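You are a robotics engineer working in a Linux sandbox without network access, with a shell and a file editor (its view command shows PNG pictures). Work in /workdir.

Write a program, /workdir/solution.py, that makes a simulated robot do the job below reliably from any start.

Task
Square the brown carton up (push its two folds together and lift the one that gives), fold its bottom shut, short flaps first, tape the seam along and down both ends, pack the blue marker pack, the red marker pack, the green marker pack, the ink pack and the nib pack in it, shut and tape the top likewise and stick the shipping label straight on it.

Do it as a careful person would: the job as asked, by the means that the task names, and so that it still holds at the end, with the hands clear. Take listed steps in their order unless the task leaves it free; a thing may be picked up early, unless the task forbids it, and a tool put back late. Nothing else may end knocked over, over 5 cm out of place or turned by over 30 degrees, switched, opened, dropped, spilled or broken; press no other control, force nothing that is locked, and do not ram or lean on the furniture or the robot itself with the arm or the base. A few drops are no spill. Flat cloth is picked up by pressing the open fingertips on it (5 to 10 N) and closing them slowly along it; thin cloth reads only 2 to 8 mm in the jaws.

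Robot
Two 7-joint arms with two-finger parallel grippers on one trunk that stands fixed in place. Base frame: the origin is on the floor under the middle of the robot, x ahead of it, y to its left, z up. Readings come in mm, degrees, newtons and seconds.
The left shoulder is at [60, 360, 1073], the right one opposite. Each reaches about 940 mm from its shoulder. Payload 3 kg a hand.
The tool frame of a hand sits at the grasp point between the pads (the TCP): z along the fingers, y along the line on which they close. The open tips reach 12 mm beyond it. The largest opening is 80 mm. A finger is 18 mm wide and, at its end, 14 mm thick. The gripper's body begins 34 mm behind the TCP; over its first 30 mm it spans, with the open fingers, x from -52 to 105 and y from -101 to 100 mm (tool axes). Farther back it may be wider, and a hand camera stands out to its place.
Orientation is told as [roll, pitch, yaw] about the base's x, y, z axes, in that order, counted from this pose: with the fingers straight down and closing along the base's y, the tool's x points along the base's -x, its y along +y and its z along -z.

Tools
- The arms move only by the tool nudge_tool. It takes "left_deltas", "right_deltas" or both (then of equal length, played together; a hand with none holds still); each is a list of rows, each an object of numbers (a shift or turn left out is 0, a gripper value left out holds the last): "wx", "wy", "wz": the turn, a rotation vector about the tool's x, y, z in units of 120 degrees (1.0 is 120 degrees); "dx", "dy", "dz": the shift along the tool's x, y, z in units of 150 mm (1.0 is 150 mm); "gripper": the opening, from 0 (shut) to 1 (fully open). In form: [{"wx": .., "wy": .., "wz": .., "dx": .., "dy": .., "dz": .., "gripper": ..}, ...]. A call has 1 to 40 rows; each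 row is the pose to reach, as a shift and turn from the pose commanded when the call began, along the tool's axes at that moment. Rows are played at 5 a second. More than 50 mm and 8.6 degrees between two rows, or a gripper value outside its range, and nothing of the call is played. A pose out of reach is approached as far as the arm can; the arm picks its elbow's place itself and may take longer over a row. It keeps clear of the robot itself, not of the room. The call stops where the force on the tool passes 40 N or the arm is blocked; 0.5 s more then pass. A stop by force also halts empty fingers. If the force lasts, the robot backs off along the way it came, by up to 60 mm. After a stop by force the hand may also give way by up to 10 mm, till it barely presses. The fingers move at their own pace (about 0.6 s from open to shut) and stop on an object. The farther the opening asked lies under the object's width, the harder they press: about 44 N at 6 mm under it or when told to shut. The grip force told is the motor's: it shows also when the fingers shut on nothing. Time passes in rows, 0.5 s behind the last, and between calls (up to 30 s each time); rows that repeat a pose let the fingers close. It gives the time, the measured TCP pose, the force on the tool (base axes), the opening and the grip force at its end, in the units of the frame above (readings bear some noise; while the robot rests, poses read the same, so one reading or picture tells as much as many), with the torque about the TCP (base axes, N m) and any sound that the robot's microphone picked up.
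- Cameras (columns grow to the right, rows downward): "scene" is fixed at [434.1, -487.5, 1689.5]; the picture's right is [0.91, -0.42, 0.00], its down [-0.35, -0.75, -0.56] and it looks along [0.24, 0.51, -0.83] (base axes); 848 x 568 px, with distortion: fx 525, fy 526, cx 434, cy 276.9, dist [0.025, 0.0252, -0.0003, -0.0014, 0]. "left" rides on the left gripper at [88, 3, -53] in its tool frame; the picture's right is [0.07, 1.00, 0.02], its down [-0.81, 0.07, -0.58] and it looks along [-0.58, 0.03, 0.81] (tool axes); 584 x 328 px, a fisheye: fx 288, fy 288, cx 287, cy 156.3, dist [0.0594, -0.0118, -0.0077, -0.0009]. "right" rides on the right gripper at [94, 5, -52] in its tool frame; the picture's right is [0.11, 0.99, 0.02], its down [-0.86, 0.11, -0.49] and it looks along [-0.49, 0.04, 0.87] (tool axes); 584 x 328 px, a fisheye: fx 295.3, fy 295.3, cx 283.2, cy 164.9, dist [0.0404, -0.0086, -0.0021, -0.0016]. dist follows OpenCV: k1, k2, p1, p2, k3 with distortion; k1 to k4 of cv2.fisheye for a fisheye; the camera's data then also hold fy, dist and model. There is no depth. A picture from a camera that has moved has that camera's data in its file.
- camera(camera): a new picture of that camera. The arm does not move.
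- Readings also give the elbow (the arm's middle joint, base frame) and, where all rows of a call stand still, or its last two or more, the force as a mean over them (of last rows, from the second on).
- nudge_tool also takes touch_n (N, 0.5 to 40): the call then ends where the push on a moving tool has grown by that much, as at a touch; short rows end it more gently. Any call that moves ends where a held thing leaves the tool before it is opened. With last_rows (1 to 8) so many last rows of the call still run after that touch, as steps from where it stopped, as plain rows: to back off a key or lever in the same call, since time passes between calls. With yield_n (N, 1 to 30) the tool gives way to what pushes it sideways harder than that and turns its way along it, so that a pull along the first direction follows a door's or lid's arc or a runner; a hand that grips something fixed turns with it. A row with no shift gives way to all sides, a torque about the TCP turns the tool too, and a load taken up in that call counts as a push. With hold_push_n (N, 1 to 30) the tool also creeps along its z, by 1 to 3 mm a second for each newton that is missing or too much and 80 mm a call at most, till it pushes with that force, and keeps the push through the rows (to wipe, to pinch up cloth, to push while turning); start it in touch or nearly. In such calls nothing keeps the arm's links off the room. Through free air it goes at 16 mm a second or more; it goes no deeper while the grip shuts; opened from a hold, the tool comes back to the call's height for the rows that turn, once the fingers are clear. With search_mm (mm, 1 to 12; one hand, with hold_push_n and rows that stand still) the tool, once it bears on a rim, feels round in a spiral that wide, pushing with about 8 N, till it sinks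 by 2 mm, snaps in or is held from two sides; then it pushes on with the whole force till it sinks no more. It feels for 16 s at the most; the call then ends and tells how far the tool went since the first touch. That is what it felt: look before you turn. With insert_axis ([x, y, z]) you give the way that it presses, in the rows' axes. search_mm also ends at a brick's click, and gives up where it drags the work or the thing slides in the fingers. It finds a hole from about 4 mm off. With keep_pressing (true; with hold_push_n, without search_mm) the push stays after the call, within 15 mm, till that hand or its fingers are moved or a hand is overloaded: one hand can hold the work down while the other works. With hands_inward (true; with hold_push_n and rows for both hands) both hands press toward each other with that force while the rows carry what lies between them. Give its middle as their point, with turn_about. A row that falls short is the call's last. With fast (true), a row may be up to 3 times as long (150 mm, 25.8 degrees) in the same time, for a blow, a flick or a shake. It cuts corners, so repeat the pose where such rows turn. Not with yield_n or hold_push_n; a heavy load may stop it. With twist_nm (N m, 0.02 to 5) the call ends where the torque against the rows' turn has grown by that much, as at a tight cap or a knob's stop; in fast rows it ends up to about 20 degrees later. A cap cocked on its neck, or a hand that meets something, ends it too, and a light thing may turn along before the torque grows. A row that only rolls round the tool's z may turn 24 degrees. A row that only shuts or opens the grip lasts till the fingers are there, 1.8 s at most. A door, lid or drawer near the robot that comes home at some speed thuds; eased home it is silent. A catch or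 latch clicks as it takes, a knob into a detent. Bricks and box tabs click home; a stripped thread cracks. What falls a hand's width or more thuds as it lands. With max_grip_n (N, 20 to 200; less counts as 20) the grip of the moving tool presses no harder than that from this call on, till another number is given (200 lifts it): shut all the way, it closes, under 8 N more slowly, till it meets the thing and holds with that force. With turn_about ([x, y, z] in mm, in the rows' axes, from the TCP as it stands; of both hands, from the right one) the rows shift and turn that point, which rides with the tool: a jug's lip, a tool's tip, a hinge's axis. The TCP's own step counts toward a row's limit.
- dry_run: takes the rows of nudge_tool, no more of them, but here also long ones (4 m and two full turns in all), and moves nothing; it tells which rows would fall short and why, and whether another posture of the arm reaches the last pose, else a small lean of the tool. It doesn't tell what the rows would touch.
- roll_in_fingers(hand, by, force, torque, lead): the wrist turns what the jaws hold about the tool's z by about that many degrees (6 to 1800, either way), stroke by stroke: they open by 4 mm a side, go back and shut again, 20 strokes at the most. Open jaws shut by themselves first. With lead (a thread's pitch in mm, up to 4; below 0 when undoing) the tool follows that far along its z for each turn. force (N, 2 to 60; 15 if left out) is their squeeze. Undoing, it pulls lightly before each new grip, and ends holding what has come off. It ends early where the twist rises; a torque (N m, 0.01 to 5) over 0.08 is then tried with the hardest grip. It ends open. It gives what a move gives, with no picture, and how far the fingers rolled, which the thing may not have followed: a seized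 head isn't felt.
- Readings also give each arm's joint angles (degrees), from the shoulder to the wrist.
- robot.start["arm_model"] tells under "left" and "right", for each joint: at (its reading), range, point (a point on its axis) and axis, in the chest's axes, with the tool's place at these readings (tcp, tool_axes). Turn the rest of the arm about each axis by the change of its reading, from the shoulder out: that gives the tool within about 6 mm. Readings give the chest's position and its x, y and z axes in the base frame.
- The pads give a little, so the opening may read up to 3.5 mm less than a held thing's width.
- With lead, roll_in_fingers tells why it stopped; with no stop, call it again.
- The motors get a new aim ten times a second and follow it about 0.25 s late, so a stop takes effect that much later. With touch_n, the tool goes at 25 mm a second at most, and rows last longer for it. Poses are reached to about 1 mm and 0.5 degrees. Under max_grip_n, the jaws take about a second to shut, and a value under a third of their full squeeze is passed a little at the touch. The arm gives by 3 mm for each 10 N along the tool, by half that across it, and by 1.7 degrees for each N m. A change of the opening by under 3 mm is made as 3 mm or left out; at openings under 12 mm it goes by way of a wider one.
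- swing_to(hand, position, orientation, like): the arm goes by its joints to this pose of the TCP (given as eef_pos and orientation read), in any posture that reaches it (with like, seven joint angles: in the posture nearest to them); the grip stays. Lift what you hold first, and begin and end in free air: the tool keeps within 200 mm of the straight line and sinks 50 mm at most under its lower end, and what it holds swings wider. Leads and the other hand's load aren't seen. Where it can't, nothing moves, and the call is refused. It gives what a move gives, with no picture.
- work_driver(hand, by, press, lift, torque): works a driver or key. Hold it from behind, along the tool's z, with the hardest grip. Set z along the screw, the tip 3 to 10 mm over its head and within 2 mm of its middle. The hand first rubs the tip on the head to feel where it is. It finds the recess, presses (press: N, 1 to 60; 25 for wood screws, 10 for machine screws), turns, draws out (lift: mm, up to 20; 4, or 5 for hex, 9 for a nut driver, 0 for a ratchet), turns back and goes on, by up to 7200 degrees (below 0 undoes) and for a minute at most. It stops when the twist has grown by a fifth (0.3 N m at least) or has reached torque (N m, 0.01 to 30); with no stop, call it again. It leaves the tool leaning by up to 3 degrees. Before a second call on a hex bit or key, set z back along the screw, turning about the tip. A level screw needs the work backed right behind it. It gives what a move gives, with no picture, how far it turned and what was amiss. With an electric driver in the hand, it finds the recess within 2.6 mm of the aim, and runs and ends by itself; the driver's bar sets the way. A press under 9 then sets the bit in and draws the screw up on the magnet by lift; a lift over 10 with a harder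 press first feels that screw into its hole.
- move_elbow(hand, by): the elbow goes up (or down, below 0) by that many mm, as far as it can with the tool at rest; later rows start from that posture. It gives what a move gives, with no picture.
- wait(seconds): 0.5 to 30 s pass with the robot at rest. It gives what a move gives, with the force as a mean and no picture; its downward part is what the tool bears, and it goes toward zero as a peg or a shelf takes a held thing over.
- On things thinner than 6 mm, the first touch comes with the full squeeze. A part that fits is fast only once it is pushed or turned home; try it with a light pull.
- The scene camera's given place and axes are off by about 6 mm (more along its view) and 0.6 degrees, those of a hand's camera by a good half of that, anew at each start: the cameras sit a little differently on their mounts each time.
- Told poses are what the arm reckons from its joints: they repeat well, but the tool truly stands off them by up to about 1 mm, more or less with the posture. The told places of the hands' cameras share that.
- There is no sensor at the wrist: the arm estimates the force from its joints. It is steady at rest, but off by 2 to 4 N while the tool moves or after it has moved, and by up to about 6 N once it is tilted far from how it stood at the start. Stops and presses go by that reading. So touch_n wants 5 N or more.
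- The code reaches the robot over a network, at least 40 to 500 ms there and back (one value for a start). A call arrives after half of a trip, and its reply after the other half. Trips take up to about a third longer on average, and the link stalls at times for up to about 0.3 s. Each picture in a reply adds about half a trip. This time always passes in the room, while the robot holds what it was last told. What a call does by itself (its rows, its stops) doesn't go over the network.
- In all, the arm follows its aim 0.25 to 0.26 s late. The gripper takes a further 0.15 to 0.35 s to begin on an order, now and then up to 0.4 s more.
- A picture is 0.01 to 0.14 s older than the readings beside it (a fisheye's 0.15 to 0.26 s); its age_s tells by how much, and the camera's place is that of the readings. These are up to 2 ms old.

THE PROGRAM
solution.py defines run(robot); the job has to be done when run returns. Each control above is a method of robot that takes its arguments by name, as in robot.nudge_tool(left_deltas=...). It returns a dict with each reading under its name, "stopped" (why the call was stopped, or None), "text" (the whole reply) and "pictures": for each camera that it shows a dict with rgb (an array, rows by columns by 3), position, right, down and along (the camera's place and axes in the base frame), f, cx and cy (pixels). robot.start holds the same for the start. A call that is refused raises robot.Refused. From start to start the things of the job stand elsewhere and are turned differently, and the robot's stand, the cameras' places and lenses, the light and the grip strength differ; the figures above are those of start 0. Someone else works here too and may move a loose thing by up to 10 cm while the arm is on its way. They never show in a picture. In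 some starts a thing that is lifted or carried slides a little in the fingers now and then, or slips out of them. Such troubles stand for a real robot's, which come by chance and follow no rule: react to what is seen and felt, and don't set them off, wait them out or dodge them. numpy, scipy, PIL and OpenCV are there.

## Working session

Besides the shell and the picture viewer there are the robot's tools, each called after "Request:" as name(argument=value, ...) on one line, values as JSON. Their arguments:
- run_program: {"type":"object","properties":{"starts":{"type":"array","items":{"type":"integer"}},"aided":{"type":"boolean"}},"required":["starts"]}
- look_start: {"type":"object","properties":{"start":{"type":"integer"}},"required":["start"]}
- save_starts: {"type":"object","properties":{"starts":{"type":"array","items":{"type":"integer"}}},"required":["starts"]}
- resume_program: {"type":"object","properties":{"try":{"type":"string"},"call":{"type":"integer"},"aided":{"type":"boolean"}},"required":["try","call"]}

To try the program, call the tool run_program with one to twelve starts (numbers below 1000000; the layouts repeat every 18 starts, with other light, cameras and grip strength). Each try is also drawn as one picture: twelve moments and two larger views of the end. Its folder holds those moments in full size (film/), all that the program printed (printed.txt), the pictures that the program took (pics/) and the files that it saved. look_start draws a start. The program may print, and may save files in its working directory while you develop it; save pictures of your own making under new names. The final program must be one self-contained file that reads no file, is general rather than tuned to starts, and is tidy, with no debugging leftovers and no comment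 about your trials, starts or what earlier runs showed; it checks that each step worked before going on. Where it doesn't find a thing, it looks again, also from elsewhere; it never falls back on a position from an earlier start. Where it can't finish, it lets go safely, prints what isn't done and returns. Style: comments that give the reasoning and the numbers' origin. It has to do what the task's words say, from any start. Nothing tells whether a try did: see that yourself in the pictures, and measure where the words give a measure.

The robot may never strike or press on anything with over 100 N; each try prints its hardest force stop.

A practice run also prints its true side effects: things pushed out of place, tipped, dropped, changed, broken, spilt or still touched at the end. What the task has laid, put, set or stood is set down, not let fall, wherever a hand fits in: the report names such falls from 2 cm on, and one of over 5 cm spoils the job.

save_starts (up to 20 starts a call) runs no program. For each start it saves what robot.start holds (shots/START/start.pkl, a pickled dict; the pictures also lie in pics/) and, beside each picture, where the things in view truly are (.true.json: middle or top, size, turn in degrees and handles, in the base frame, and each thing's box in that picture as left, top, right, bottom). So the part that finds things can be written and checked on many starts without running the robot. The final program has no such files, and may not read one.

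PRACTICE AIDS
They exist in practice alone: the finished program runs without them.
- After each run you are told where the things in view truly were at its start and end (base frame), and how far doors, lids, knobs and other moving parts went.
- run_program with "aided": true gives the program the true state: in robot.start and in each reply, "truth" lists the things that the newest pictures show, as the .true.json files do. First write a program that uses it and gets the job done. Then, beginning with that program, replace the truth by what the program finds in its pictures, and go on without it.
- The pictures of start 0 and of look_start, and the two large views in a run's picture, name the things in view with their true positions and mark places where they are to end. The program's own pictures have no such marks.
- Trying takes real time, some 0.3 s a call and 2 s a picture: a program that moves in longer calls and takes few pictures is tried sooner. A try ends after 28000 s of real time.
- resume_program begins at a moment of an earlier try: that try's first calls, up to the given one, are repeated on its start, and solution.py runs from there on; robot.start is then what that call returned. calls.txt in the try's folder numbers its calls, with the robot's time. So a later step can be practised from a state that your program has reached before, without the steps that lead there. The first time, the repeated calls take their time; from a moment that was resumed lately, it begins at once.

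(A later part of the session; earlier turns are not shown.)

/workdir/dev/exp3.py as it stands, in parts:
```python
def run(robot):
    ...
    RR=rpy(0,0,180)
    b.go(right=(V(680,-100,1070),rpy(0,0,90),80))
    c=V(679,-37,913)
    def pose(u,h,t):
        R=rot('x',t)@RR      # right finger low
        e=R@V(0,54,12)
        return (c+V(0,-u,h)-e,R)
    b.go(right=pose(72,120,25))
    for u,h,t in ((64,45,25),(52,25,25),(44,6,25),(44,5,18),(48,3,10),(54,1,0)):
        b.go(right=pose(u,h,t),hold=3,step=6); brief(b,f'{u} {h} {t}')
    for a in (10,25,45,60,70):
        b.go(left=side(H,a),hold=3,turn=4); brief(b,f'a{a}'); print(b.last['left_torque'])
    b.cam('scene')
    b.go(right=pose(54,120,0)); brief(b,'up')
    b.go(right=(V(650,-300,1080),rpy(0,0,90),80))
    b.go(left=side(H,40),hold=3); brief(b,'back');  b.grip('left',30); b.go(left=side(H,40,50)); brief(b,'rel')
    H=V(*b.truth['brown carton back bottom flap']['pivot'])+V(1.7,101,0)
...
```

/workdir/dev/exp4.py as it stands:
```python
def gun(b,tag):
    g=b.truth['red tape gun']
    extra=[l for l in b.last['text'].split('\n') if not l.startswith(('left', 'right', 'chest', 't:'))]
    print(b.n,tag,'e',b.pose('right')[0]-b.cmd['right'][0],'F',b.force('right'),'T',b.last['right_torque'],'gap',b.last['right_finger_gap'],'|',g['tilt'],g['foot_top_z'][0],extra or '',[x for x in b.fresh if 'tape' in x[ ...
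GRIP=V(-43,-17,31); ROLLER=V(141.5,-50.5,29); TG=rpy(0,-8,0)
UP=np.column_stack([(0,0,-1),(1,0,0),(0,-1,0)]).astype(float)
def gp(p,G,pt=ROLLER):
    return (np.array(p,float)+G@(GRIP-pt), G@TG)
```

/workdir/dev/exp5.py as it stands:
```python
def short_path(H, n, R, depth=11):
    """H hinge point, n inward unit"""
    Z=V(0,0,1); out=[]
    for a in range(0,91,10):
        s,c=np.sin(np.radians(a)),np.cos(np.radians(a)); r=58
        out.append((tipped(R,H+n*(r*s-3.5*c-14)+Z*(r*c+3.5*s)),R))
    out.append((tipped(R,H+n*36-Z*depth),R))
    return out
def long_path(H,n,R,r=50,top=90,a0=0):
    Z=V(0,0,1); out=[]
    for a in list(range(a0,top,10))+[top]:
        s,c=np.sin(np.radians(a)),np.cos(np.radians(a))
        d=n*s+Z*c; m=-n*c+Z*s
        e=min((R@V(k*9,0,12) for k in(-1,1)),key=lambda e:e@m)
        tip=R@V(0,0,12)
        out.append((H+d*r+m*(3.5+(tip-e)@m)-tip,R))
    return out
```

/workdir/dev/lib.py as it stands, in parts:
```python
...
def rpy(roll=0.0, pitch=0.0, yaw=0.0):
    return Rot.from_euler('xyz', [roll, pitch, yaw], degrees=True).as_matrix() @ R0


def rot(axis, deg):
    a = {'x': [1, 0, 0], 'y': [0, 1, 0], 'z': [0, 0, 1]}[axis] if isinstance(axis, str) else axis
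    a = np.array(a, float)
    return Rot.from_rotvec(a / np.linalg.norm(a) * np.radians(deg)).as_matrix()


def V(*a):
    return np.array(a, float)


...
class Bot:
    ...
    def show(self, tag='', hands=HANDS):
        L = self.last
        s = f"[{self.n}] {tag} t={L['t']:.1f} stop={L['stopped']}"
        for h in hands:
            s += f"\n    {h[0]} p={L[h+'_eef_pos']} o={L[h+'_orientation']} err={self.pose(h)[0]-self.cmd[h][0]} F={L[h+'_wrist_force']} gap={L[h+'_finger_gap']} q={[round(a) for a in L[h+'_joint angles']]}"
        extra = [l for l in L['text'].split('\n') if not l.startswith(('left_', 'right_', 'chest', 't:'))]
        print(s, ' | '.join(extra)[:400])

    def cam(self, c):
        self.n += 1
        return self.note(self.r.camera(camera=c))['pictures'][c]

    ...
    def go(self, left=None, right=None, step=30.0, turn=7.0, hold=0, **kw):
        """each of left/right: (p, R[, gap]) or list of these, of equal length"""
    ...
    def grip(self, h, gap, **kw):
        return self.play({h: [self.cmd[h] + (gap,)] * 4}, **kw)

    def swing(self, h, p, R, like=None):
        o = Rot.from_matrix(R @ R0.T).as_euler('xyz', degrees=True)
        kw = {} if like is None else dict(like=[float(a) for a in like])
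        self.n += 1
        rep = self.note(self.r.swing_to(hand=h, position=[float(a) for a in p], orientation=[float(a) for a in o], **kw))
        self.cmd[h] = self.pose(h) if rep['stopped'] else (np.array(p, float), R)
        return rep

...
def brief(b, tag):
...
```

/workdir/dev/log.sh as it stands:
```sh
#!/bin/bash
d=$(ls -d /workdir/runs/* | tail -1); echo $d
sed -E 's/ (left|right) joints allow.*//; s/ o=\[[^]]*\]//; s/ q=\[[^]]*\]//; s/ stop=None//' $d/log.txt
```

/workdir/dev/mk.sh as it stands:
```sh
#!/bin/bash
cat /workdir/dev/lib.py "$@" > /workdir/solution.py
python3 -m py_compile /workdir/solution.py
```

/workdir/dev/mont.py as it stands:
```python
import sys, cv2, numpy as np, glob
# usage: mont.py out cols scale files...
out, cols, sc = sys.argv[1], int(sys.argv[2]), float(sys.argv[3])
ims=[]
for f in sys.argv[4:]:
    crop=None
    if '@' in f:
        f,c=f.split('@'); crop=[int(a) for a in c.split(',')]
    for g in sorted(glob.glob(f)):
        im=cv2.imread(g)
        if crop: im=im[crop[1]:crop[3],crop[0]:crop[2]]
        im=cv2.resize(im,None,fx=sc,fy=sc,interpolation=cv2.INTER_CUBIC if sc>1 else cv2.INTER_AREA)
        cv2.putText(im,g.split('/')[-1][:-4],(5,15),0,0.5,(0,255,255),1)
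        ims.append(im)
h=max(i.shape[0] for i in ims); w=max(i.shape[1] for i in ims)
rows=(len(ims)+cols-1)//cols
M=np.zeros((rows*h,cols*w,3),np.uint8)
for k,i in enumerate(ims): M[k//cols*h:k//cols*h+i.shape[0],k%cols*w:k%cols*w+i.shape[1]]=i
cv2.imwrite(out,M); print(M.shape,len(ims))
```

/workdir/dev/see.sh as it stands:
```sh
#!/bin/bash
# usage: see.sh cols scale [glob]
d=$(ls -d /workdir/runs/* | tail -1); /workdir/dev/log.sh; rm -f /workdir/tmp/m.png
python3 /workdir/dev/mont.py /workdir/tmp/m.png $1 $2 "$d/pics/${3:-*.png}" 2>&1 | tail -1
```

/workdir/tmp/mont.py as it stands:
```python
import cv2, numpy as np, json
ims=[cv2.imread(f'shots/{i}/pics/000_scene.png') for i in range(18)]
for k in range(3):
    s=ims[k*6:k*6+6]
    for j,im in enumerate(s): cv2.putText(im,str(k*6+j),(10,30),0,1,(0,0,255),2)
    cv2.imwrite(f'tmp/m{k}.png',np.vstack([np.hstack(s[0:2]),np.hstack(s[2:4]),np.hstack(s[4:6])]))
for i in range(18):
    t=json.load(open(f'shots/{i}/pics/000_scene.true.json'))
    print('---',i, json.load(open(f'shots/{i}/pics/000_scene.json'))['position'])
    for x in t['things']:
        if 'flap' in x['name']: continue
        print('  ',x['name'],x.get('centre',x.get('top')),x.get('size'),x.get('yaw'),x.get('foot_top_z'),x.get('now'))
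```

Request:
resume_program(try="024_start4", call=70, aided=true)

```text
start 4: the program crashed; ended at 230 s after 25 calls; force stops 3, the hardest at 46 N; side effects: none; picture: runs/027_start4/film.png
truly, at the start (base frame, mm): brown carton middle [697.0, 52.0, 742.0], turned -89.0 degrees; marker pack middle [607.0, 320.0, 751.0], turned -87.0 degrees; brown carton inside top [652.0, 51.0, 818.0], turned -89.0 degrees; marker pack middle [704.0, 295.0, 751.0], turned -83.0 degrees; marker pack middle [810.0, 298.0, 751.0], turned -82.0 degrees; ink pack middle [891.0, 334.0, 760.0], turned -71.0 degrees; nib pack middle [883.0, 190.0, 760.0], turned -96.0 degrees; shipping label middle [764.0, -461.0, 815.0], turned -95.0 degrees; red tape gun middle [710.0, -317.0, 769.0], turned 1.0 degrees; brown carton back bottom flap middle [611.0, -100.0, 751.0], turned to 0.0 degrees (shut 90.0, open 0.0); brown carton back wall middle [700.0, -98.0, 751.0], turned to 178.0 degrees (shut 90.0, open 0.0); brown carton back top flap middle [789.0, -96.0, 751.0], turned to 0.0 degrees (shut 90.0, open 0.0); brown carton left bottom flap middle [611.0, 85.0, 748.0], turned to 0.0 degrees (shut 90.0, open 0.0); brown carton front bottom flap middle [608.0, 50.0, 742.0], turned to 0.0 degrees (shut 90.0, open 0.0); brown carton left wall middle [696.0, 87.0, 748.0], turned to 2.0 degrees (shut 90.0, open 0.0); label feeder middle [789.0, -463.0, 777.0], turned -95.0 degrees
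truly, at the end (base frame, mm): brown carton middle [594.0, -19.0, 866.0], turned -96.0 degrees; marker pack middle [607.0, 320.0, 751.0], turned -87.0 degrees; marker pack middle [704.0, 298.0, 751.0], turned -84.0 degrees; marker pack middle [810.0, 298.0, 751.0], turned -82.0 degrees; ink pack middle [891.0, 334.0, 760.0], turned -71.0 degrees; nib pack middle [883.0, 190.0, 760.0], turned -96.0 degrees; shipping label middle [764.0, -461.0, 815.0], turned -95.0 degrees; brown carton left bottom flap middle [678.0, 53.0, 937.0], turned to 50.5 degrees (shut 90.0, open 0.0); brown carton front bottom flap middle [595.0, -19.0, 955.0], turned to 0.3 degrees (shut 90.0, open 0.0); brown carton left wall middle [682.0, 82.0, 866.0], turned to 88.4 degrees (shut 90.0, open 0.0); brown carton back bottom flap middle [747.0, -39.0, 955.0], turned to -0.7 degrees (shut 90.0, open 0.0); brown carton right bottom flap middle [663.0, -108.0, 933.0], turned to 58.5 degrees (shut 90.0, open 0.0); brown carton left top flap middle [682.0, 83.0, 781.0], turned to -1.3 degrees (shut 90.0, open 0.0); brown carton back wall middle [747.0, -39.0, 866.0], turned to 91.6 degrees (shut 90.0, open 0.0); brown carton front top flap middle [595.0, -20.0, 778.0], turned to 1.3 degrees (shut 90.0, open 0.0); brown carton right wall middle [659.0, -140.0, 866.0], turned to 88.4 degrees (shut 90.0, open 0.0)
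truly, parts that move: brown carton back bottom flap turns from 90 (shut) to 0 (open) degrees: 0 at the start, -0.7 to 0 on the way, -0.7 at the end; brown carton back wall turns from 90 (shut) to 0 (open) degrees: 178 at the start, 87.5 to 178 on the way, 91.6 at the end; brown carton back top flap turns from 90 (shut) to 0 (open) degrees: 0 at the start, 0 to 17.1 on the way, 16.5 at the end; brown carton left bottom flap turns from 90 (shut) to 0 (open) degrees: 0 at the start, 0 to 59 on the way, 50.5 at the end; brown carton front bottom flap turns from 90 (shut) to 0 (open) degrees: 0 at the start, 0 to 9.5 on the way, 0.3 at the end; brown carton left wall turns from 90 (shut) to 0 (open) degrees: 2 at the start, 2 to 92.5 on the way, 88.4 at the end; brown carton right bottom flap turns from 90 (shut) to 0 (open) degrees: 58.5 at the start, 58.5 to 91 on the way, 58.5 at the end; brown carton right wall turns from 90 (shut) to 0 (open) degrees: 86.9 at the start, 86.9 to 92.5 on the way, 88.4 at the end
Traceback (most recent call last):
  File "solution.py", line 251, in run
    b.go(left=side(H,40),hold=3); brief(b,'back');  b.grip('left',30); b.go(left=side(H,40,50)); brief(b,'rel')
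                                                    ~~~~~~^^^^^^^^^^^
  File "solution.py", line 128, in grip
    return self.play({h: [self.cmd[h] + (gap,)] * 4}, **kw)
           ~~~~~~~~~^^^^^^^^^^^^^^^^^^^^^^^^^^^^^^^^^^^^^^^
  File "solution.py", line 99, in play
    raise RuntimeError('out of reach')
RuntimeError: out of reach
```

```bash
cd /workdir && dev/see.sh 3 0.6
```

```text
/workdir/runs/027_start4
0  t=178 lF=[-1,0,0] e=0.0 g=3.4 rF=[-1,0,-2] e=0.0 g=0.0 c=[562,-31,867] yaw=-90 tilt=90 lb=50 lw=87 rb=58 rw=87
7 side t=193 lF=[-5,4,2] e=0.4 g=3.4 rF=[-1,-2,0] e=1.0 g=0.0 c=[562,-31,866] yaw=-90 tilt=90 lb=50 lw=87 rb=58 rw=87
10 64 45 25 t=204 lF=[-4,2,2] e=0.4 g=3.4 rF=[0,0,1] e=0.4 g=80.1 c=[562,-31,866] yaw=-90 tilt=90 lb=50 lw=87 rb=58 rw=87
11 52 25 25 t=206 lF=[-4,1,3] e=0.6 g=3.4 rF=[-2,-2,2] e=0.8 g=80.1 c=[562,-30,866] yaw=-90 tilt=90 lb=50 lw=87 rb=69 rw=87
12 44 6 25 t=208 lF=[-4,2,3] e=0.5 g=3.4 rF=[0,-2,1] e=1.6 g=80.1 c=[562,-30,866] yaw=-90 tilt=90 lb=50 lw=88 rb=86 rw=88
13 44 5 18 t=209 lF=[-5,4,3] e=1.2 g=3.4 rF=[1,-3,6] e=2.7 g=79.3 c=[563,-30,866] yaw=-89 tilt=90 lb=56 lw=90 rb=85 rw=90
14 48 3 10 t=211 lF=[-6,5,3] e=2.0 g=3.4 rF=[0,-4,5] e=2.0 g=80.1 c=[563,-29,867] yaw=-89 tilt=90 lb=50 lw=92 rb=86 rw=92
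15 54 1 0 t=213 lF=[-4,6,3] e=2.0 g=3.4 rF=[-1,-5,11] e=4.5 g=79.0 c=[565,-29,866] yaw=-88 tilt=90 lb=58 lw=92 rb=87 rw=92
16 a10 t=214 lF=[-8,6,5] e=2.3 g=3.4 rF=[2,-4,10] e=4.3 g=79.0 c=[566,-29,866] yaw=-88 tilt=90 fb=9 lb=58 lw=92 rb=88 rw=92
[0.25, -0.16, 0.53]
17 a25 t=216 lF=[-12,10,19] e=5.2 g=7.3 rF=[4,-6,8] e=4.5 g=79.0 c=[579,-28,866] yaw=-89 tilt=90 bt=10 fb=9 lb=58 lw=92 rb=88 rw=92
[0.44, -0.56, 0.67]
18 a45 t=218 STOP stopped in row 7 (left hand): the force on the tool passed its limit at 44 N (the readings are from after the stop); the commanded pose is now the measured one lF=[-5,5,9] e=0.0 g=12.0 rF=[-1,0,5] e=5.4 g=79.6 c=[591,-26,868] yaw=-90 tilt=92 bt=17 fb=9 lb=58 lw=92 rb=89 rw=92
[0.31, -0.76, 0.57]
19 a60 t=220 STOP stopped in row 4 (left hand): the force on the tool passed its limit at 46 N (the readings are from after the stop); the commanded pose is now the measured one lF=[-3,3,8] e=0.0 g=14.6 rF=[-1,0,4] e=7.1 g=79.6 c=[593,-26,869] yaw=-91 tilt=92 bt=17 fb=9 lb=58 lw=92 rb=90 rw=92
[0.44, -0.97, 0.52]
20 a70 t=221 STOP stopped in row 4 (left hand): the force on the tool passed its limit at 43 N (the readings are from after the stop); the commanded pose is now the measured one lF=[-3,4,8] e=0.0 g=17.7 rF=[0,-1,4] e=9.4 g=79.6 c=[595,-26,869] yaw=-93 tilt=92 bt=16 fb=9 lb=58 lw=92 rb=91 rw=92
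[0.39, -0.8, 0.4]
22 up t=223 lF=[-6,4,10] e=1.1 g=17.7 rF=[-1,0,1] e=9.2 g=80.1 c=[594,-26,870] yaw=-93 tilt=93 fb=9 lb=58 lw=92 rb=91 rw=92
24 back t=228 lF=[-2,5,19] e=4.2 g=13.5 rF=[1,2,2] e=7.1 g=80.1 c=[586,-28,866] yaw=-93 tilt=91 fb=10 lb=59 lw=92 rb=91 rw=92
[25] REACH t=229.6
    l p=[602.1, 71.1, 970.0] err=[0.2 1.1 5.5] F=[-3.9, 1.6, 2.6] gap=29.9
    r p=[648.8, -307.0, 1079.5] err=[-1.2 -7.  -0.5] F=[0.6, 1.7, 2.3] gap=80.1 left hand out of reach, approached as far as the arm can: row 1 (row 1: the arm can't take that pose from this posture; short by 0.0 mm and 3.0 degrees) |
(341, 1527, 3) 1
```

View /workdir/tmp/m.png

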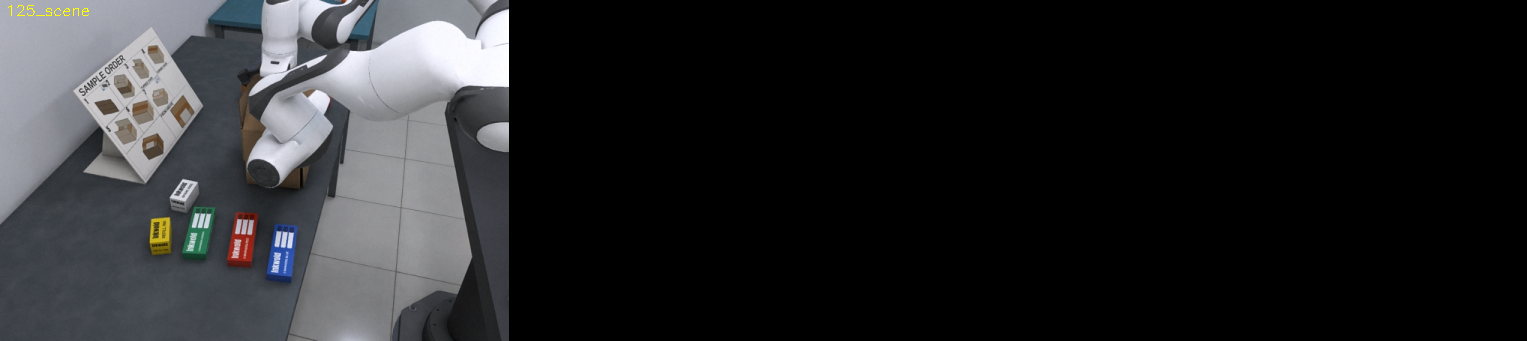

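```bash
cd /workdir && python3 - <<'EOF'
s=open('dev/exp3.py').read()
s=s.replace("rot('x',t)@RR","rot('x',-t)@RR").replace("V(0,54,12)","V(0,-54,12)").replace("V(0,-u,h)","V(0,u,h)").replace("((64,45,25),(52,25,25),(44,6,25),(44,5,18),(48,3,10),(54,1,0))","((68,50,25),(56,30,25),(46,8,25),(46,6,18),(50,4,10),(54,1,0))")
open('dev/exp3.py','w').write(s)
EOF
dev/mk.sh dev/exp4.py dev/exp5.py dev/exp3.py
```

```text
(no output)
```

Request:
resume_program(try="024_start4", call=70, aided=true)

```text
start 4: the program ran to its end; ended at 257 s after 39 calls; force stops 0; side effects: none; picture: runs/028_start4/film.png
truly, at the start (base frame, mm): brown carton middle [697.0, 52.0, 742.0], turned -89.0 degrees; marker pack middle [607.0, 320.0, 751.0], turned -87.0 degrees; brown carton inside top [652.0, 51.0, 818.0], turned -89.0 degrees; marker pack middle [704.0, 295.0, 751.0], turned -83.0 degrees; marker pack middle [810.0, 298.0, 751.0], turned -82.0 degrees; ink pack middle [891.0, 334.0, 760.0], turned -71.0 degrees; nib pack middle [883.0, 190.0, 760.0], turned -96.0 degrees; shipping label middle [764.0, -461.0, 815.0], turned -95.0 degrees; red tape gun middle [710.0, -317.0, 769.0], turned 1.0 degrees; brown carton back bottom flap middle [611.0, -100.0, 751.0], turned to 0.0 degrees (shut 90.0, open 0.0); brown carton back wall middle [700.0, -98.0, 751.0], turned to 178.0 degrees (shut 90.0, open 0.0); brown carton back top flap middle [789.0, -96.0, 751.0], turned to 0.0 degrees (shut 90.0, open 0.0); brown carton left bottom flap middle [611.0, 85.0, 748.0], turned to 0.0 degrees (shut 90.0, open 0.0); brown carton front bottom flap middle [608.0, 50.0, 742.0], turned to 0.0 degrees (shut 90.0, open 0.0); brown carton left wall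 middle [696.0, 87.0, 748.0], turned to 2.0 degrees (shut 90.0, open 0.0); label feeder middle [789.0, -463.0, 777.0], turned -95.0 degrees
truly, at the end (base frame, mm): brown carton middle [563.0, -38.0, 866.0], turned -90.0 degrees; marker pack middle [607.0, 320.0, 751.0], turned -87.0 degrees; brown carton inside top [640.0, -38.0, 911.0], turned -90.0 degrees; marker pack middle [704.0, 298.0, 751.0], turned -84.0 degrees; marker pack middle [810.0, 298.0, 751.0], turned -82.0 degrees; ink pack middle [891.0, 334.0, 760.0], turned -71.0 degrees; nib pack middle [883.0, 190.0, 760.0], turned -96.0 degrees; shipping label middle [764.0, -461.0, 815.0], turned -95.0 degrees; brown carton left bottom flap middle [639.0, 35.0, 917.0], turned to 84.8 degrees (shut 90.0, open 0.0); brown carton left wall middle [640.0, 73.0, 866.0], turned to 89.8 degrees (shut 90.0, open 0.0); brown carton front bottom flap middle [582.0, -38.0, 950.0], turned to 30.5 degrees (shut 90.0, open 0.0); brown carton right bottom flap middle [640.0, -112.0, 916.0], turned to 85.3 degrees (shut 90.0, open 0.0); brown carton back bottom flap middle [695.0, -38.0, 949.0], turned to 33.4 degrees (shut 90.0, open 0.0); brown carton right wall middle [640.0, -150.0, 866.0], turned to 89.8 degrees (shut 90.0, open 0.0); brown carton left top flap middle [640.0, 73.0, 782.0], turned to 0.0 degrees (shut 90.0, open 0.0); brown carton back wall middle [716.0, -38.0, 866.0], turned to 90.2 degrees (shut 90.0, open 0.0)
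truly, parts that move: brown carton back bottom flap turns from 90 (shut) to 0 (open) degrees: 0 at the start, -0.2 to 69.5 on the way, 33.4 at the end; brown carton back wall turns from 90 (shut) to 0 (open) degrees: 178 at the start, 90.2 to 178 on the way, 90.2 at the end; brown carton back top flap turns from 90 (shut) to 0 (open) degrees: 0 at the start, 0 to 1 on the way, 0.9 at the end; brown carton left bottom flap turns from 90 (shut) to 0 (open) degrees: 0 at the start, 0 to 90 on the way, 84.8 at the end; brown carton front bottom flap turns from 90 (shut) to 0 (open) degrees: 0 at the start, 0 to 69.8 on the way, 30.5 at the end; brown carton left wall turns from 90 (shut) to 0 (open) degrees: 2 at the start, 2 to 89.8 on the way, 89.8 at the end; brown carton right bottom flap turns from 90 (shut) to 0 (open) degrees: 58.5 at the start, 58.5 to 90 on the way, 85.3 at the end; brown carton right wall turns from 90 (shut) to 0 (open) degrees: 86.9 at the start, 86.9 to 89.8 on the way, 89.8 at the end
```

```bash
cd /workdir && dev/see.sh 3 0.6
```

```text
/workdir/runs/028_start4
0  t=178 lF=[-1,0,0] e=0.0 g=3.4 rF=[-1,0,-2] e=0.0 g=0.0 c=[562,-31,867] yaw=-90 tilt=90 lb=50 lw=87 rb=58 rw=87
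7 side t=193 lF=[-5,3,2] e=0.7 g=3.4 rF=[-1,-1,0] e=1.0 g=0.0 c=[562,-31,866] yaw=-90 tilt=90 lb=50 lw=87 rb=58 rw=87
10 68 50 25 t=204 lF=[-5,1,3] e=0.6 g=3.4 rF=[0,0,4] e=0.8 g=80.1 c=[561,-31,866] yaw=-90 tilt=90 lb=50 lw=87 rb=58 rw=87
11 56 30 25 t=206 lF=[-5,-1,3] e=0.4 g=3.4 rF=[0,2,4] e=1.4 g=80.1 c=[561,-31,866] yaw=-91 tilt=90 lb=63 lw=87 rb=58 rw=87
12 46 8 25 t=208 lF=[-5,-2,2] e=0.5 g=3.4 rF=[-1,4,6] e=2.7 g=80.1 c=[560,-32,866] yaw=-91 tilt=90 lb=82 lw=87 rb=58 rw=87
13 46 6 18 t=209 lF=[-4,-1,2] e=0.5 g=3.4 rF=[-1,6,8] e=3.2 g=79.6 c=[560,-32,866] yaw=-91 tilt=90 lb=85 lw=87 rb=60 rw=87
14 50 4 10 t=211 lF=[-3,-3,2] e=0.9 g=3.4 rF=[-4,3,9] e=3.4 g=80.1 c=[559,-32,866] yaw=-92 tilt=90 lb=85 lw=87 rb=74 rw=87
15 54 1 0 t=213 lF=[-4,1,2] e=0.4 g=3.4 rF=[-1,1,7] e=1.7 g=80.1 c=[560,-31,866] yaw=-91 tilt=90 lb=90 lw=87 rb=90 rw=87
16 a10 t=215 lF=[-6,0,4] e=0.2 g=3.4 rF=[0,1,7] e=1.6 g=80.1 c=[560,-31,867] yaw=-91 tilt=90 fb=10 lb=90 lw=87 rb=90 rw=87
[0.56, -0.08, 0.2]
17 a25 t=217 lF=[-7,0,6] e=0.6 g=3.4 rF=[1,1,7] e=1.6 g=80.1 c=[561,-31,866] yaw=-91 tilt=90 fb=24 lb=90 lw=87 rb=90 rw=87
[0.66, -0.07, 0.11]
18 a45 t=219 lF=[-6,0,3] e=0.7 g=3.4 rF=[0,1,7] e=1.6 g=80.1 c=[560,-31,867] yaw=-91 tilt=90 fb=44 lb=90 lw=87 rb=90 rw=87
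[0.44, -0.09, 0.12]
19 a60 t=221 lF=[-5,0,5] e=0.5 g=3.4 rF=[1,1,7] e=1.6 g=80.1 c=[560,-31,866] yaw=-91 tilt=90 fb=60 lb=90 lw=87 rb=90 rw=87
[0.48, 0.01, 0.04]
20 a70 t=223 lF=[-6,1,6] e=0.6 g=3.4 rF=[1,1,7] e=1.6 g=80.1 c=[561,-31,866] yaw=-91 tilt=90 fb=70 lb=90 lw=87 rb=90 rw=87
[0.38, 0.14, 0.01]
22 up t=225 lF=[-5,1,6] e=0.6 g=3.4 rF=[0,0,1] e=1.0 g=80.1 c=[562,-31,867] yaw=-91 tilt=90 fb=70 lb=89 lw=87 rb=88 rw=87
24 back t=231 lF=[-3,2,1] e=0.6 g=3.4 rF=[-2,0,3] e=0.9 g=80.1 c=[561,-30,867] yaw=-91 tilt=90 fb=40 lb=88 lw=88 rb=83 rw=88
26 rel t=234 lF=[-4,0,3] e=0.8 g=30.4 rF=[0,-1,2] e=0.9 g=80.1 c=[561,-30,866] yaw=-91 tilt=90 fb=37 lb=88 lw=88 rb=82 rw=88
29 side t=239 lF=[-4,2,2] e=0.7 g=3.4 rF=[-1,0,3] e=0.9 g=80.1 c=[563,-32,866] yaw=-90 tilt=90 fb=37 lb=88 lw=88 rb=82 rw=88
30 a10 t=241 lF=[-3,2,3] e=0.9 g=3.4 rF=[0,0,2] e=0.9 g=80.1 c=[562,-35,866] yaw=-90 tilt=90 bb=9 fb=34 lb=87 lw=88 rb=83 rw=88
[0.23, 0.38, 0.06]
31 a25 t=243 lF=[-4,2,6] e=1.0 g=3.4 rF=[0,0,2] e=1.0 g=80.1 c=[560,-38,866] yaw=-90 tilt=90 bb=23 fb=28 ft=2 lb=85 lw=90 rb=84 rw=90
[0.28, 0.6, 0.25]
32 a45 t=245 lF=[-4,2,6] e=0.9 g=3.4 rF=[0,0,2] e=1.0 g=80.1 c=[562,-38,866] yaw=-90 tilt=90 bb=44 fb=30 lb=86 lw=89 rb=87 rw=89
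[0.3, 0.57, 0.25]
33 a60 t=247 lF=[-4,1,6] e=0.9 g=3.4 rF=[0,0,2] e=1.0 g=80.1 c=[563,-38,866] yaw=-90 tilt=90 bb=59 fb=30 lb=87 lw=89 rb=88 rw=89
[0.42, 0.44, 0.31]
34 a70 t=249 lF=[-4,1,7] e=0.9 g=3.4 rF=[0,0,2] e=1.0 g=80.1 c=[562,-37,867] yaw=-90 tilt=90 bb=70 fb=30 lb=88 lw=89 rb=89 rw=89
[0.53, 0.39, 0.27]
35 back t=252 lF=[-5,1,3] e=0.5 g=3.4 rF=[0,0,2] e=0.9 g=80.1 c=[563,-38,866] yaw=-90 tilt=90 bb=40 fb=30 lb=85 lw=90 rb=86 rw=90
37 rel t=254 lF=[-4,0,2] e=0.4 g=30.4 rF=[0,-1,2] e=0.8 g=80.1 c=[563,-38,866] yaw=-90 tilt=90 bb=33 fb=30 lb=85 lw=90 rb=85 rw=90
(341, 1527, 3) 2
```

View /workdir/tmp/m.png

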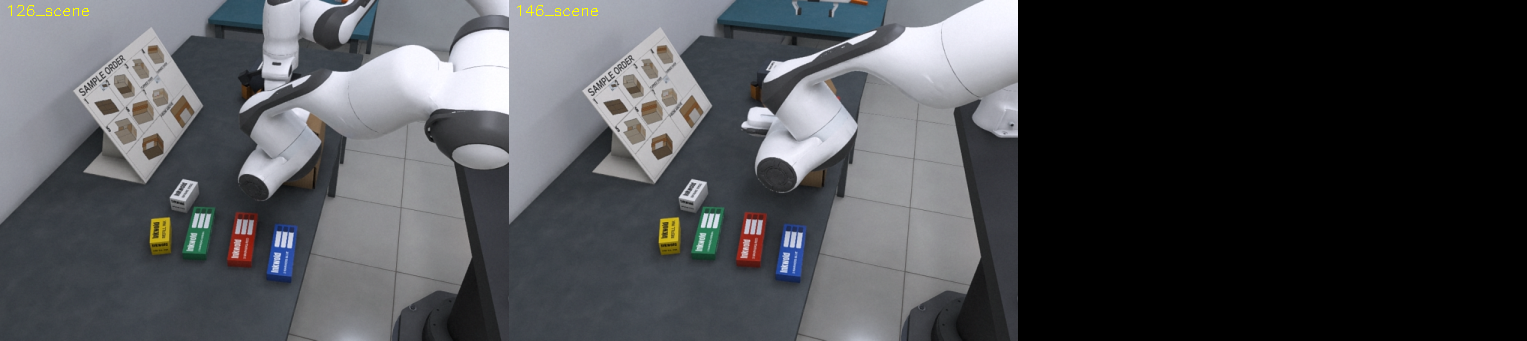

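```bash
cd /workdir
tail -1 runs/028_start4/calls.txt; cat > dev/exp3.py <<'EOF'
def run(robot):
    b = Bot(robot)
    G=rot('z',1); O=V(710,-317,740)
    p,R=gp(O,G,V(0,0,0))
    RL=rpy(0,0,-90)
    b.go(left=(V(560,200,1080),rpy(),80),right=(p+V(0,0,150),R,60))
    b.go(left=(V(628,45,1030),rot('y',-20)@RL),right=(p,R),step=12)
    b.grip('right',0); gun(b,'grip')
    nose=V(145,-50,0); N=O+G@nose
    b.go(right=[gp(N+V(-2.5*a,0,a/15),G@rot('y',a),nose) for a in range(5,50,5)],hold=3); gun(b,'tilt')
    b.go(right=gp(N+V(-160,0,100),G@rot('y',55),nose),hold=3); gun(b,'lift')
    b.go(right=gp(V(680,-330,900),UP),hold=3); gun(b,'erect')
    GY=rot('z',-90)@UP
    b.go(right=gp(V(640,-250,900),GY),hold=3); gun(b,'erect'); b.show('')
    b.go(left=[(V(625,45,995),None),(V(642,45,990),None),(V(645,45,979),RL)],step=8,hold=2); brief(b,'str')
    b.go(left=[(V(640,45,975),None,50),(V(640,45,960),None,34),(V(640,45,945),None,30)],step=5,hold=2); brief(b,'str')
    for z in (932,928,924):
        b.go(left=(V(640,45,z),None),step=4,hold=3); brief(b,f'z{z}')
    b.go(right=gp(V(640,-180,870),GY),hold=3); gun(b,'pre')
    for y in (-168,-164,-161,-158):
        b.go(right=gp(V(640,y,870),GY),hold=3,step=3); gun(b,f'y{y}'); brief(b,'')
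    for z in (890,915):
        b.go(right=gp(V(640,-158,z),GY),hold=3,step=4); gun(b,f'z{z}'); brief(b,'')
    b.go(right=[gp(V(640,-150-9*np.cos(a),919+11*np.sin(a)),GY) for a in np.radians([0,20,40,60,75,90])],hold=3,step=4); gun(b,'edge'); brief(b,'')
    b.cam('left')
    b.go(right=gp(V(640,-90,930),GY),hold=3,step=5); gun(b,'top'); brief(b,'')
    b.cam('left'); b.cam('scene')
EOF
dev/mk.sh dev/exp4.py dev/exp5.py dev/exp3.py
```

```text
109 256.4 s camera
```

Request:
resume_program(try="028_start4", call=109, aided=true)

```text
start 4: the program crashed; ended at 279 s after 7 calls; force stops 0; side effects: order gun is still touched; picture: runs/029_start4/film.png
truly, at the start (base frame, mm): brown carton middle [697.0, 52.0, 742.0], turned -89.0 degrees; marker pack middle [607.0, 320.0, 751.0], turned -87.0 degrees; brown carton inside top [652.0, 51.0, 818.0], turned -89.0 degrees; marker pack middle [704.0, 295.0, 751.0], turned -83.0 degrees; marker pack middle [810.0, 298.0, 751.0], turned -82.0 degrees; ink pack middle [891.0, 334.0, 760.0], turned -71.0 degrees; nib pack middle [883.0, 190.0, 760.0], turned -96.0 degrees; shipping label middle [764.0, -461.0, 815.0], turned -95.0 degrees; red tape gun middle [710.0, -317.0, 769.0], turned 1.0 degrees; brown carton back bottom flap middle [611.0, -100.0, 751.0], turned to 0.0 degrees (shut 90.0, open 0.0); brown carton back wall middle [700.0, -98.0, 751.0], turned to 178.0 degrees (shut 90.0, open 0.0); brown carton back top flap middle [789.0, -96.0, 751.0], turned to 0.0 degrees (shut 90.0, open 0.0); brown carton left bottom flap middle [611.0, 85.0, 748.0], turned to 0.0 degrees (shut 90.0, open 0.0); brown carton front bottom flap middle [608.0, 50.0, 742.0], turned to 0.0 degrees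 (shut 90.0, open 0.0); brown carton left wall middle [696.0, 87.0, 748.0], turned to 2.0 degrees (shut 90.0, open 0.0); label feeder middle [789.0, -463.0, 777.0], turned -95.0 degrees
truly, at the end (base frame, mm): brown carton middle [563.0, -38.0, 866.0], turned -90.0 degrees; marker pack middle [607.0, 320.0, 751.0], turned -87.0 degrees; brown carton inside top [640.0, -38.0, 911.0], turned -90.0 degrees; marker pack middle [704.0, 298.0, 751.0], turned -84.0 degrees; marker pack middle [810.0, 298.0, 751.0], turned -82.0 degrees; ink pack middle [891.0, 334.0, 760.0], turned -71.0 degrees; nib pack middle [883.0, 190.0, 760.0], turned -96.0 degrees; shipping label middle [764.0, -461.0, 815.0], turned -95.0 degrees; red tape gun middle [655.0, -307.0, 1043.0], turned -165.0 degrees; brown carton left bottom flap middle [639.0, 35.0, 917.0], turned to 84.8 degrees (shut 90.0, open 0.0); brown carton front bottom flap middle [582.0, -38.0, 950.0], turned to 30.5 degrees (shut 90.0, open 0.0); brown carton back bottom flap middle [695.0, -38.0, 949.0], turned to 33.4 degrees (shut 90.0, open 0.0); brown carton left wall middle [640.0, 73.0, 866.0], turned to 89.8 degrees (shut 90.0, open 0.0); brown carton right bottom flap middle [640.0, -112.0, 916.0], turned to 85.3 degrees (shut 90.0, open 0.0); brown carton back wall middle [716.0, -38.0, 866.0], turned to 90.2 degrees (shut 90.0, open 0.0); brown carton left top flap middle [640.0, 73.0, 782.0], turned to 0.0 degrees (shut 90.0, open 0.0)
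truly, parts that move: brown carton back bottom flap turns from 90 (shut) to 0 (open) degrees: 0 at the start, -0.2 to 69.5 on the way, 33.4 at the end; brown carton back wall turns from 90 (shut) to 0 (open) degrees: 178 at the start, 90.2 to 178 on the way, 90.2 at the end; brown carton back top flap turns from 90 (shut) to 0 (open) degrees: 0 at the start, 0 to 1.3 on the way, 1.1 at the end; brown carton left bottom flap turns from 90 (shut) to 0 (open) degrees: 0 at the start, 0 to 90 on the way, 84.8 at the end; brown carton front bottom flap turns from 90 (shut) to 0 (open) degrees: 0 at the start, 0 to 69.8 on the way, 30.5 at the end; brown carton left wall turns from 90 (shut) to 0 (open) degrees: 2 at the start, 2 to 89.8 on the way, 89.8 at the end; brown carton right bottom flap turns from 90 (shut) to 0 (open) degrees: 58.5 at the start, 58.5 to 90 on the way, 85.3 at the end; brown carton right wall turns from 90 (shut) to 0 (open) degrees: 86.9 at the start, 86.9 to 89.8 on the way, 89.8 at the end
Traceback (most recent call last):
  File "solution.py", line 241, in run
    b.go(right=gp(V(640,-250,900),GY),hold=3); gun(b,'erect'); b.show('')
    ~~~~^^^^^^^^^^^^^^^^^^^^^^^^^^^^^^^^^^^^^
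  File "solution.py", line 125, in go
    return self.play(rows, **kw)
           ~~~~~~~~~^^^^^^^^^^^^
  File "solution.py", line 99, in play
    raise RuntimeError('out of reach')
RuntimeError: out of reach
```

```bash
cd /workdir && dev/see.sh 3 0.7
```

```text
/workdir/runs/029_start4
3 grip e [ 0.7 -0.3  0.1] F [-3.9  0.4  5.8] T [-0.2, 0.16, 0.06] gap 22.1 | 0 740.0  
4 tilt e [ 0.2 -0.4 -0.1] F [ 0.3  1.1 -3.4] T [-0.12, 0.18, 0.14] gap 22.1 | 44 739.0  
5 lift e [-0.3 -0.5  0.2] F [-1.5  1.8 -2.8] T [-0.15, -0.03, 0.31] gap 22.1 | 54 836.0  
6 erect e [0.1 0.1 0.6] F [-0.1  0.3 -7.4] T [0.5, 0.02, 0.02] gap 22.1 | 89 889.0  
[7] REACH t=278.8
    l p=[628.5, 45.0, 1029.8] err=[ 0.5  0.  -0.2] F=[-0.4, 0.9, 0.2] gap=79.6
    r p=[648.7, -290.7, 1084.0] err=[-64.8  41.3  -0.5] F=[-0.6, 2.5, -5.7] gap=22.1 right hand out of reach, approached as far as the arm can: row 12 (row 12: joint 5 at its end (1 is at the shoulder); short by 6.0 mm and 6.0 degrees) |
(398, 1782, 3) 1
```

View /workdir/tmp/m.png

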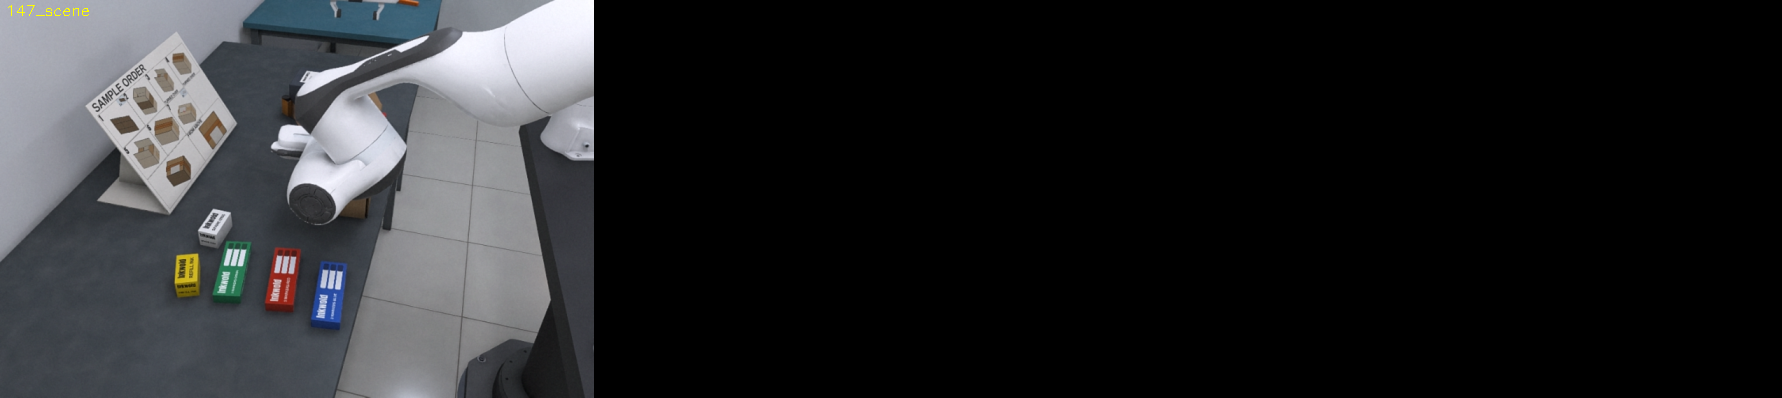

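```bash
cd /workdir && python3 - <<'EOF'
s=open('dev/exp3.py').read()
i=s.index("    G=rot('z',1)"); j=s.index("    GY=rot")
s=s[:i]+"    RL=rpy(0,0,-90)\n"+s[j:]
s=s.replace("b.go(right=gp(V(640,-250,900),GY),hold=3)","b.swing('right',*gp(V(640,-270,900),GY))")
open('dev/exp3.py','w').write(s)
EOF
dev/mk.sh dev/exp4.py dev/exp5.py dev/exp3.py
```

```text
(no output)
```

Request:
resume_program(try="029_start4", call=115, aided=true)

```text
start 4: the program crashed; ended at 291 s after 7 calls; force stops 0; side effects: order carton back bottom is still touched; order carton front bottom is still touched; picture: runs/030_start4/film.png
truly, at the start (base frame, mm): brown carton middle [697.0, 52.0, 742.0], turned -89.0 degrees; marker pack middle [607.0, 320.0, 751.0], turned -87.0 degrees; brown carton inside top [652.0, 51.0, 818.0], turned -89.0 degrees; marker pack middle [704.0, 295.0, 751.0], turned -83.0 degrees; marker pack middle [810.0, 298.0, 751.0], turned -82.0 degrees; ink pack middle [891.0, 334.0, 760.0], turned -71.0 degrees; nib pack middle [883.0, 190.0, 760.0], turned -96.0 degrees; shipping label middle [764.0, -461.0, 815.0], turned -95.0 degrees; red tape gun middle [710.0, -317.0, 769.0], turned 1.0 degrees; brown carton back bottom flap middle [611.0, -100.0, 751.0], turned to 0.0 degrees (shut 90.0, open 0.0); brown carton back wall middle [700.0, -98.0, 751.0], turned to 178.0 degrees (shut 90.0, open 0.0); brown carton back top flap middle [789.0, -96.0, 751.0], turned to 0.0 degrees (shut 90.0, open 0.0); brown carton left bottom flap middle [611.0, 85.0, 748.0], turned to 0.0 degrees (shut 90.0, open 0.0); brown carton front bottom flap middle [608.0, 50.0, 742.0], turned to 0.0 degrees (shut 90.0, open 0.0); brown carton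 left wall middle [696.0, 87.0, 748.0], turned to 2.0 degrees (shut 90.0, open 0.0); label feeder middle [789.0, -463.0, 777.0], turned -95.0 degrees
truly, at the end (base frame, mm): brown carton middle [576.0, -35.0, 866.0], turned -93.0 degrees; marker pack middle [607.0, 320.0, 751.0], turned -87.0 degrees; brown carton inside top [653.0, -39.0, 911.0], turned -93.0 degrees; marker pack middle [704.0, 298.0, 751.0], turned -84.0 degrees; marker pack middle [810.0, 298.0, 751.0], turned -82.0 degrees; ink pack middle [891.0, 334.0, 760.0], turned -71.0 degrees; nib pack middle [883.0, 190.0, 760.0], turned -96.0 degrees; shipping label middle [764.0, -461.0, 815.0], turned -95.0 degrees; brown carton left bottom flap middle [657.0, 33.0, 913.0], turned to 90.0 degrees (shut 90.0, open 0.0); brown carton left wall middle [660.0, 71.0, 866.0], turned to 89.3 degrees (shut 90.0, open 0.0); brown carton front bottom flap middle [615.0, -37.0, 917.0], turned to 90.3 degrees (shut 90.0, open 0.0); brown carton back bottom flap middle [692.0, -43.0, 917.0], turned to 90.3 degrees (shut 90.0, open 0.0); brown carton back wall middle [730.0, -46.0, 866.0], turned to 90.8 degrees (shut 90.0, open 0.0); brown carton left top flap middle [660.0, 71.0, 782.0], turned to 0.0 degrees (shut 90.0, open 0.0); brown carton right bottom flap middle [649.0, -114.0, 913.0], turned to 90.0 degrees (shut 90.0, open 0.0); brown carton front top flap middle [578.0, -35.0, 778.0], turned to 2.2 degrees (shut 90.0, open 0.0)
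truly, parts that move: brown carton back bottom flap turns from 90 (shut) to 0 (open) degrees: 0 at the start, 0 to 90.3 on the way, 90.3 at the end; brown carton back wall turns from 90 (shut) to 0 (open) degrees: 178 at the start, 90.2 to 178 on the way, 90.8 at the end; brown carton back top flap turns from 90 (shut) to 0 (open) degrees: 0 at the start, 0 to 0 on the way, 0 at the end; brown carton left bottom flap turns from 90 (shut) to 0 (open) degrees: 0 at the start, 0 to 90 on the way, 90 at the end; brown carton front bottom flap turns from 90 (shut) to 0 (open) degrees: 0 at the start, 0 to 90.3 on the way, 90.3 at the end; brown carton left wall turns from 90 (shut) to 0 (open) degrees: 2 at the start, 2 to 89.8 on the way, 89.3 at the end; brown carton right bottom flap turns from 90 (shut) to 0 (open) degrees: 85.3 at the start, 85.3 to 90 on the way, 90 at the end; brown carton right wall turns from 90 (shut) to 0 (open) degrees: 89.8 at the start, 89.8 to 89.8 on the way, 89.8 at the end
Traceback (most recent call last):
  File "solution.py", line 237, in run
    b.go(right=gp(V(640,-180,870),GY),hold=3); gun(b,'pre')
    ~~~~^^^^^^^^^^^^^^^^^^^^^^^^^^^^^^^^^^^^^
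  File "solution.py", line 125, in go
    return self.play(rows, **kw)
           ~~~~~~~~~^^^^^^^^^^^^
  File "solution.py", line 99, in play
    raise RuntimeError('out of reach')
RuntimeError: out of reach
```

```bash
cd /workdir && dev/see.sh 3 0.7
```

```text
/workdir/runs/030_start4
1 erect e [0. 0. 0.] F [-3.5  2.9 -1.7] T [0.37, -0.12, -0.31] gap 0.0 | 89 889.0 ['heard: thud', 'stopped (right hand): the held thing left the tool; the commanded pose is now the measured one'] 
[1]  t=277.4 stop=stopped (right hand): the held thing left the tool; the commanded pose is now the measured one
    l p=[625.4, 45.8, 1031.3] err=[-2.8  1.4  1.8] F=[-4.2, 2.2, 1.2] gap=79.6
    r p=[718.0, -298.7, 1227.2] err=[0. 0. 0.] F=[-3.5, 2.9, -1.7] gap=0.0 heard: thud | stopped (right hand): the held thing left the tool; the commanded pose is now the measured one
2 str t=281 lF=[-2,0,4] e=2.3 g=79.3 rF=[0,0,-3] e=4.3 g=0.0 c=[585,-34,873] yaw=-94 tilt=92 bb=49 fb=34 lb=86 lw=89 rb=88
3 str t=283 lF=[-2,2,15] e=6.6 g=29.6 rF=[-1,0,-2] e=4.0 g=0.0 c=[582,-35,866] yaw=-93 tilt=90 bb=73 fb=63 ft=-2 lb=88 lw=89 rb=89
4 z932 t=285 lF=[0,2,16] e=7.2 g=31.5 rF=[-1,0,-3] e=4.0 g=0.0 c=[577,-35,866] yaw=-93 tilt=90 bb=84 fb=80 ft=2 lb=89 lw=89 rb=89
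5 z928 t=287 lF=[-1,2,13] e=6.0 g=31.7 rF=[-2,0,-2] e=4.0 g=0.0 c=[576,-35,866] yaw=-93 tilt=90 bb=88 fb=86 ft=2 lb=90 lw=89 rb=90
6 z924 t=288 lF=[-2,3,15] e=7.4 g=31.2 rF=[-1,0,-3] e=4.0 g=0.0 c=[577,-35,866] yaw=-93 tilt=90 bb=90 fb=90 ft=2 lb=90 lw=89 rb=90
[7] REACH t=291.0
    l p=[641.3, 44.7, 931.2] err=[ 1.3 -0.3  7.2] F=[0.2, 2.2, 15.1] gap=30.9
    r p=[656.1, -232.5, 1087.4] err=[ -61.9   66.2 -139.8] F=[-1.0, 0.5, -1.6] gap=0.0 right hand out of reach, approached as far as the arm can: row 9 (row 9: joint 5 at its end (1 is at the shoulder); short by 6.0 mm and 2.0 degrees) |
ValueError: max() iterable argument is empty
```

View /workdir/tmp/m.png

```text
The path /workdir/tmp/m.png does not exist. Please provide a valid path.
```

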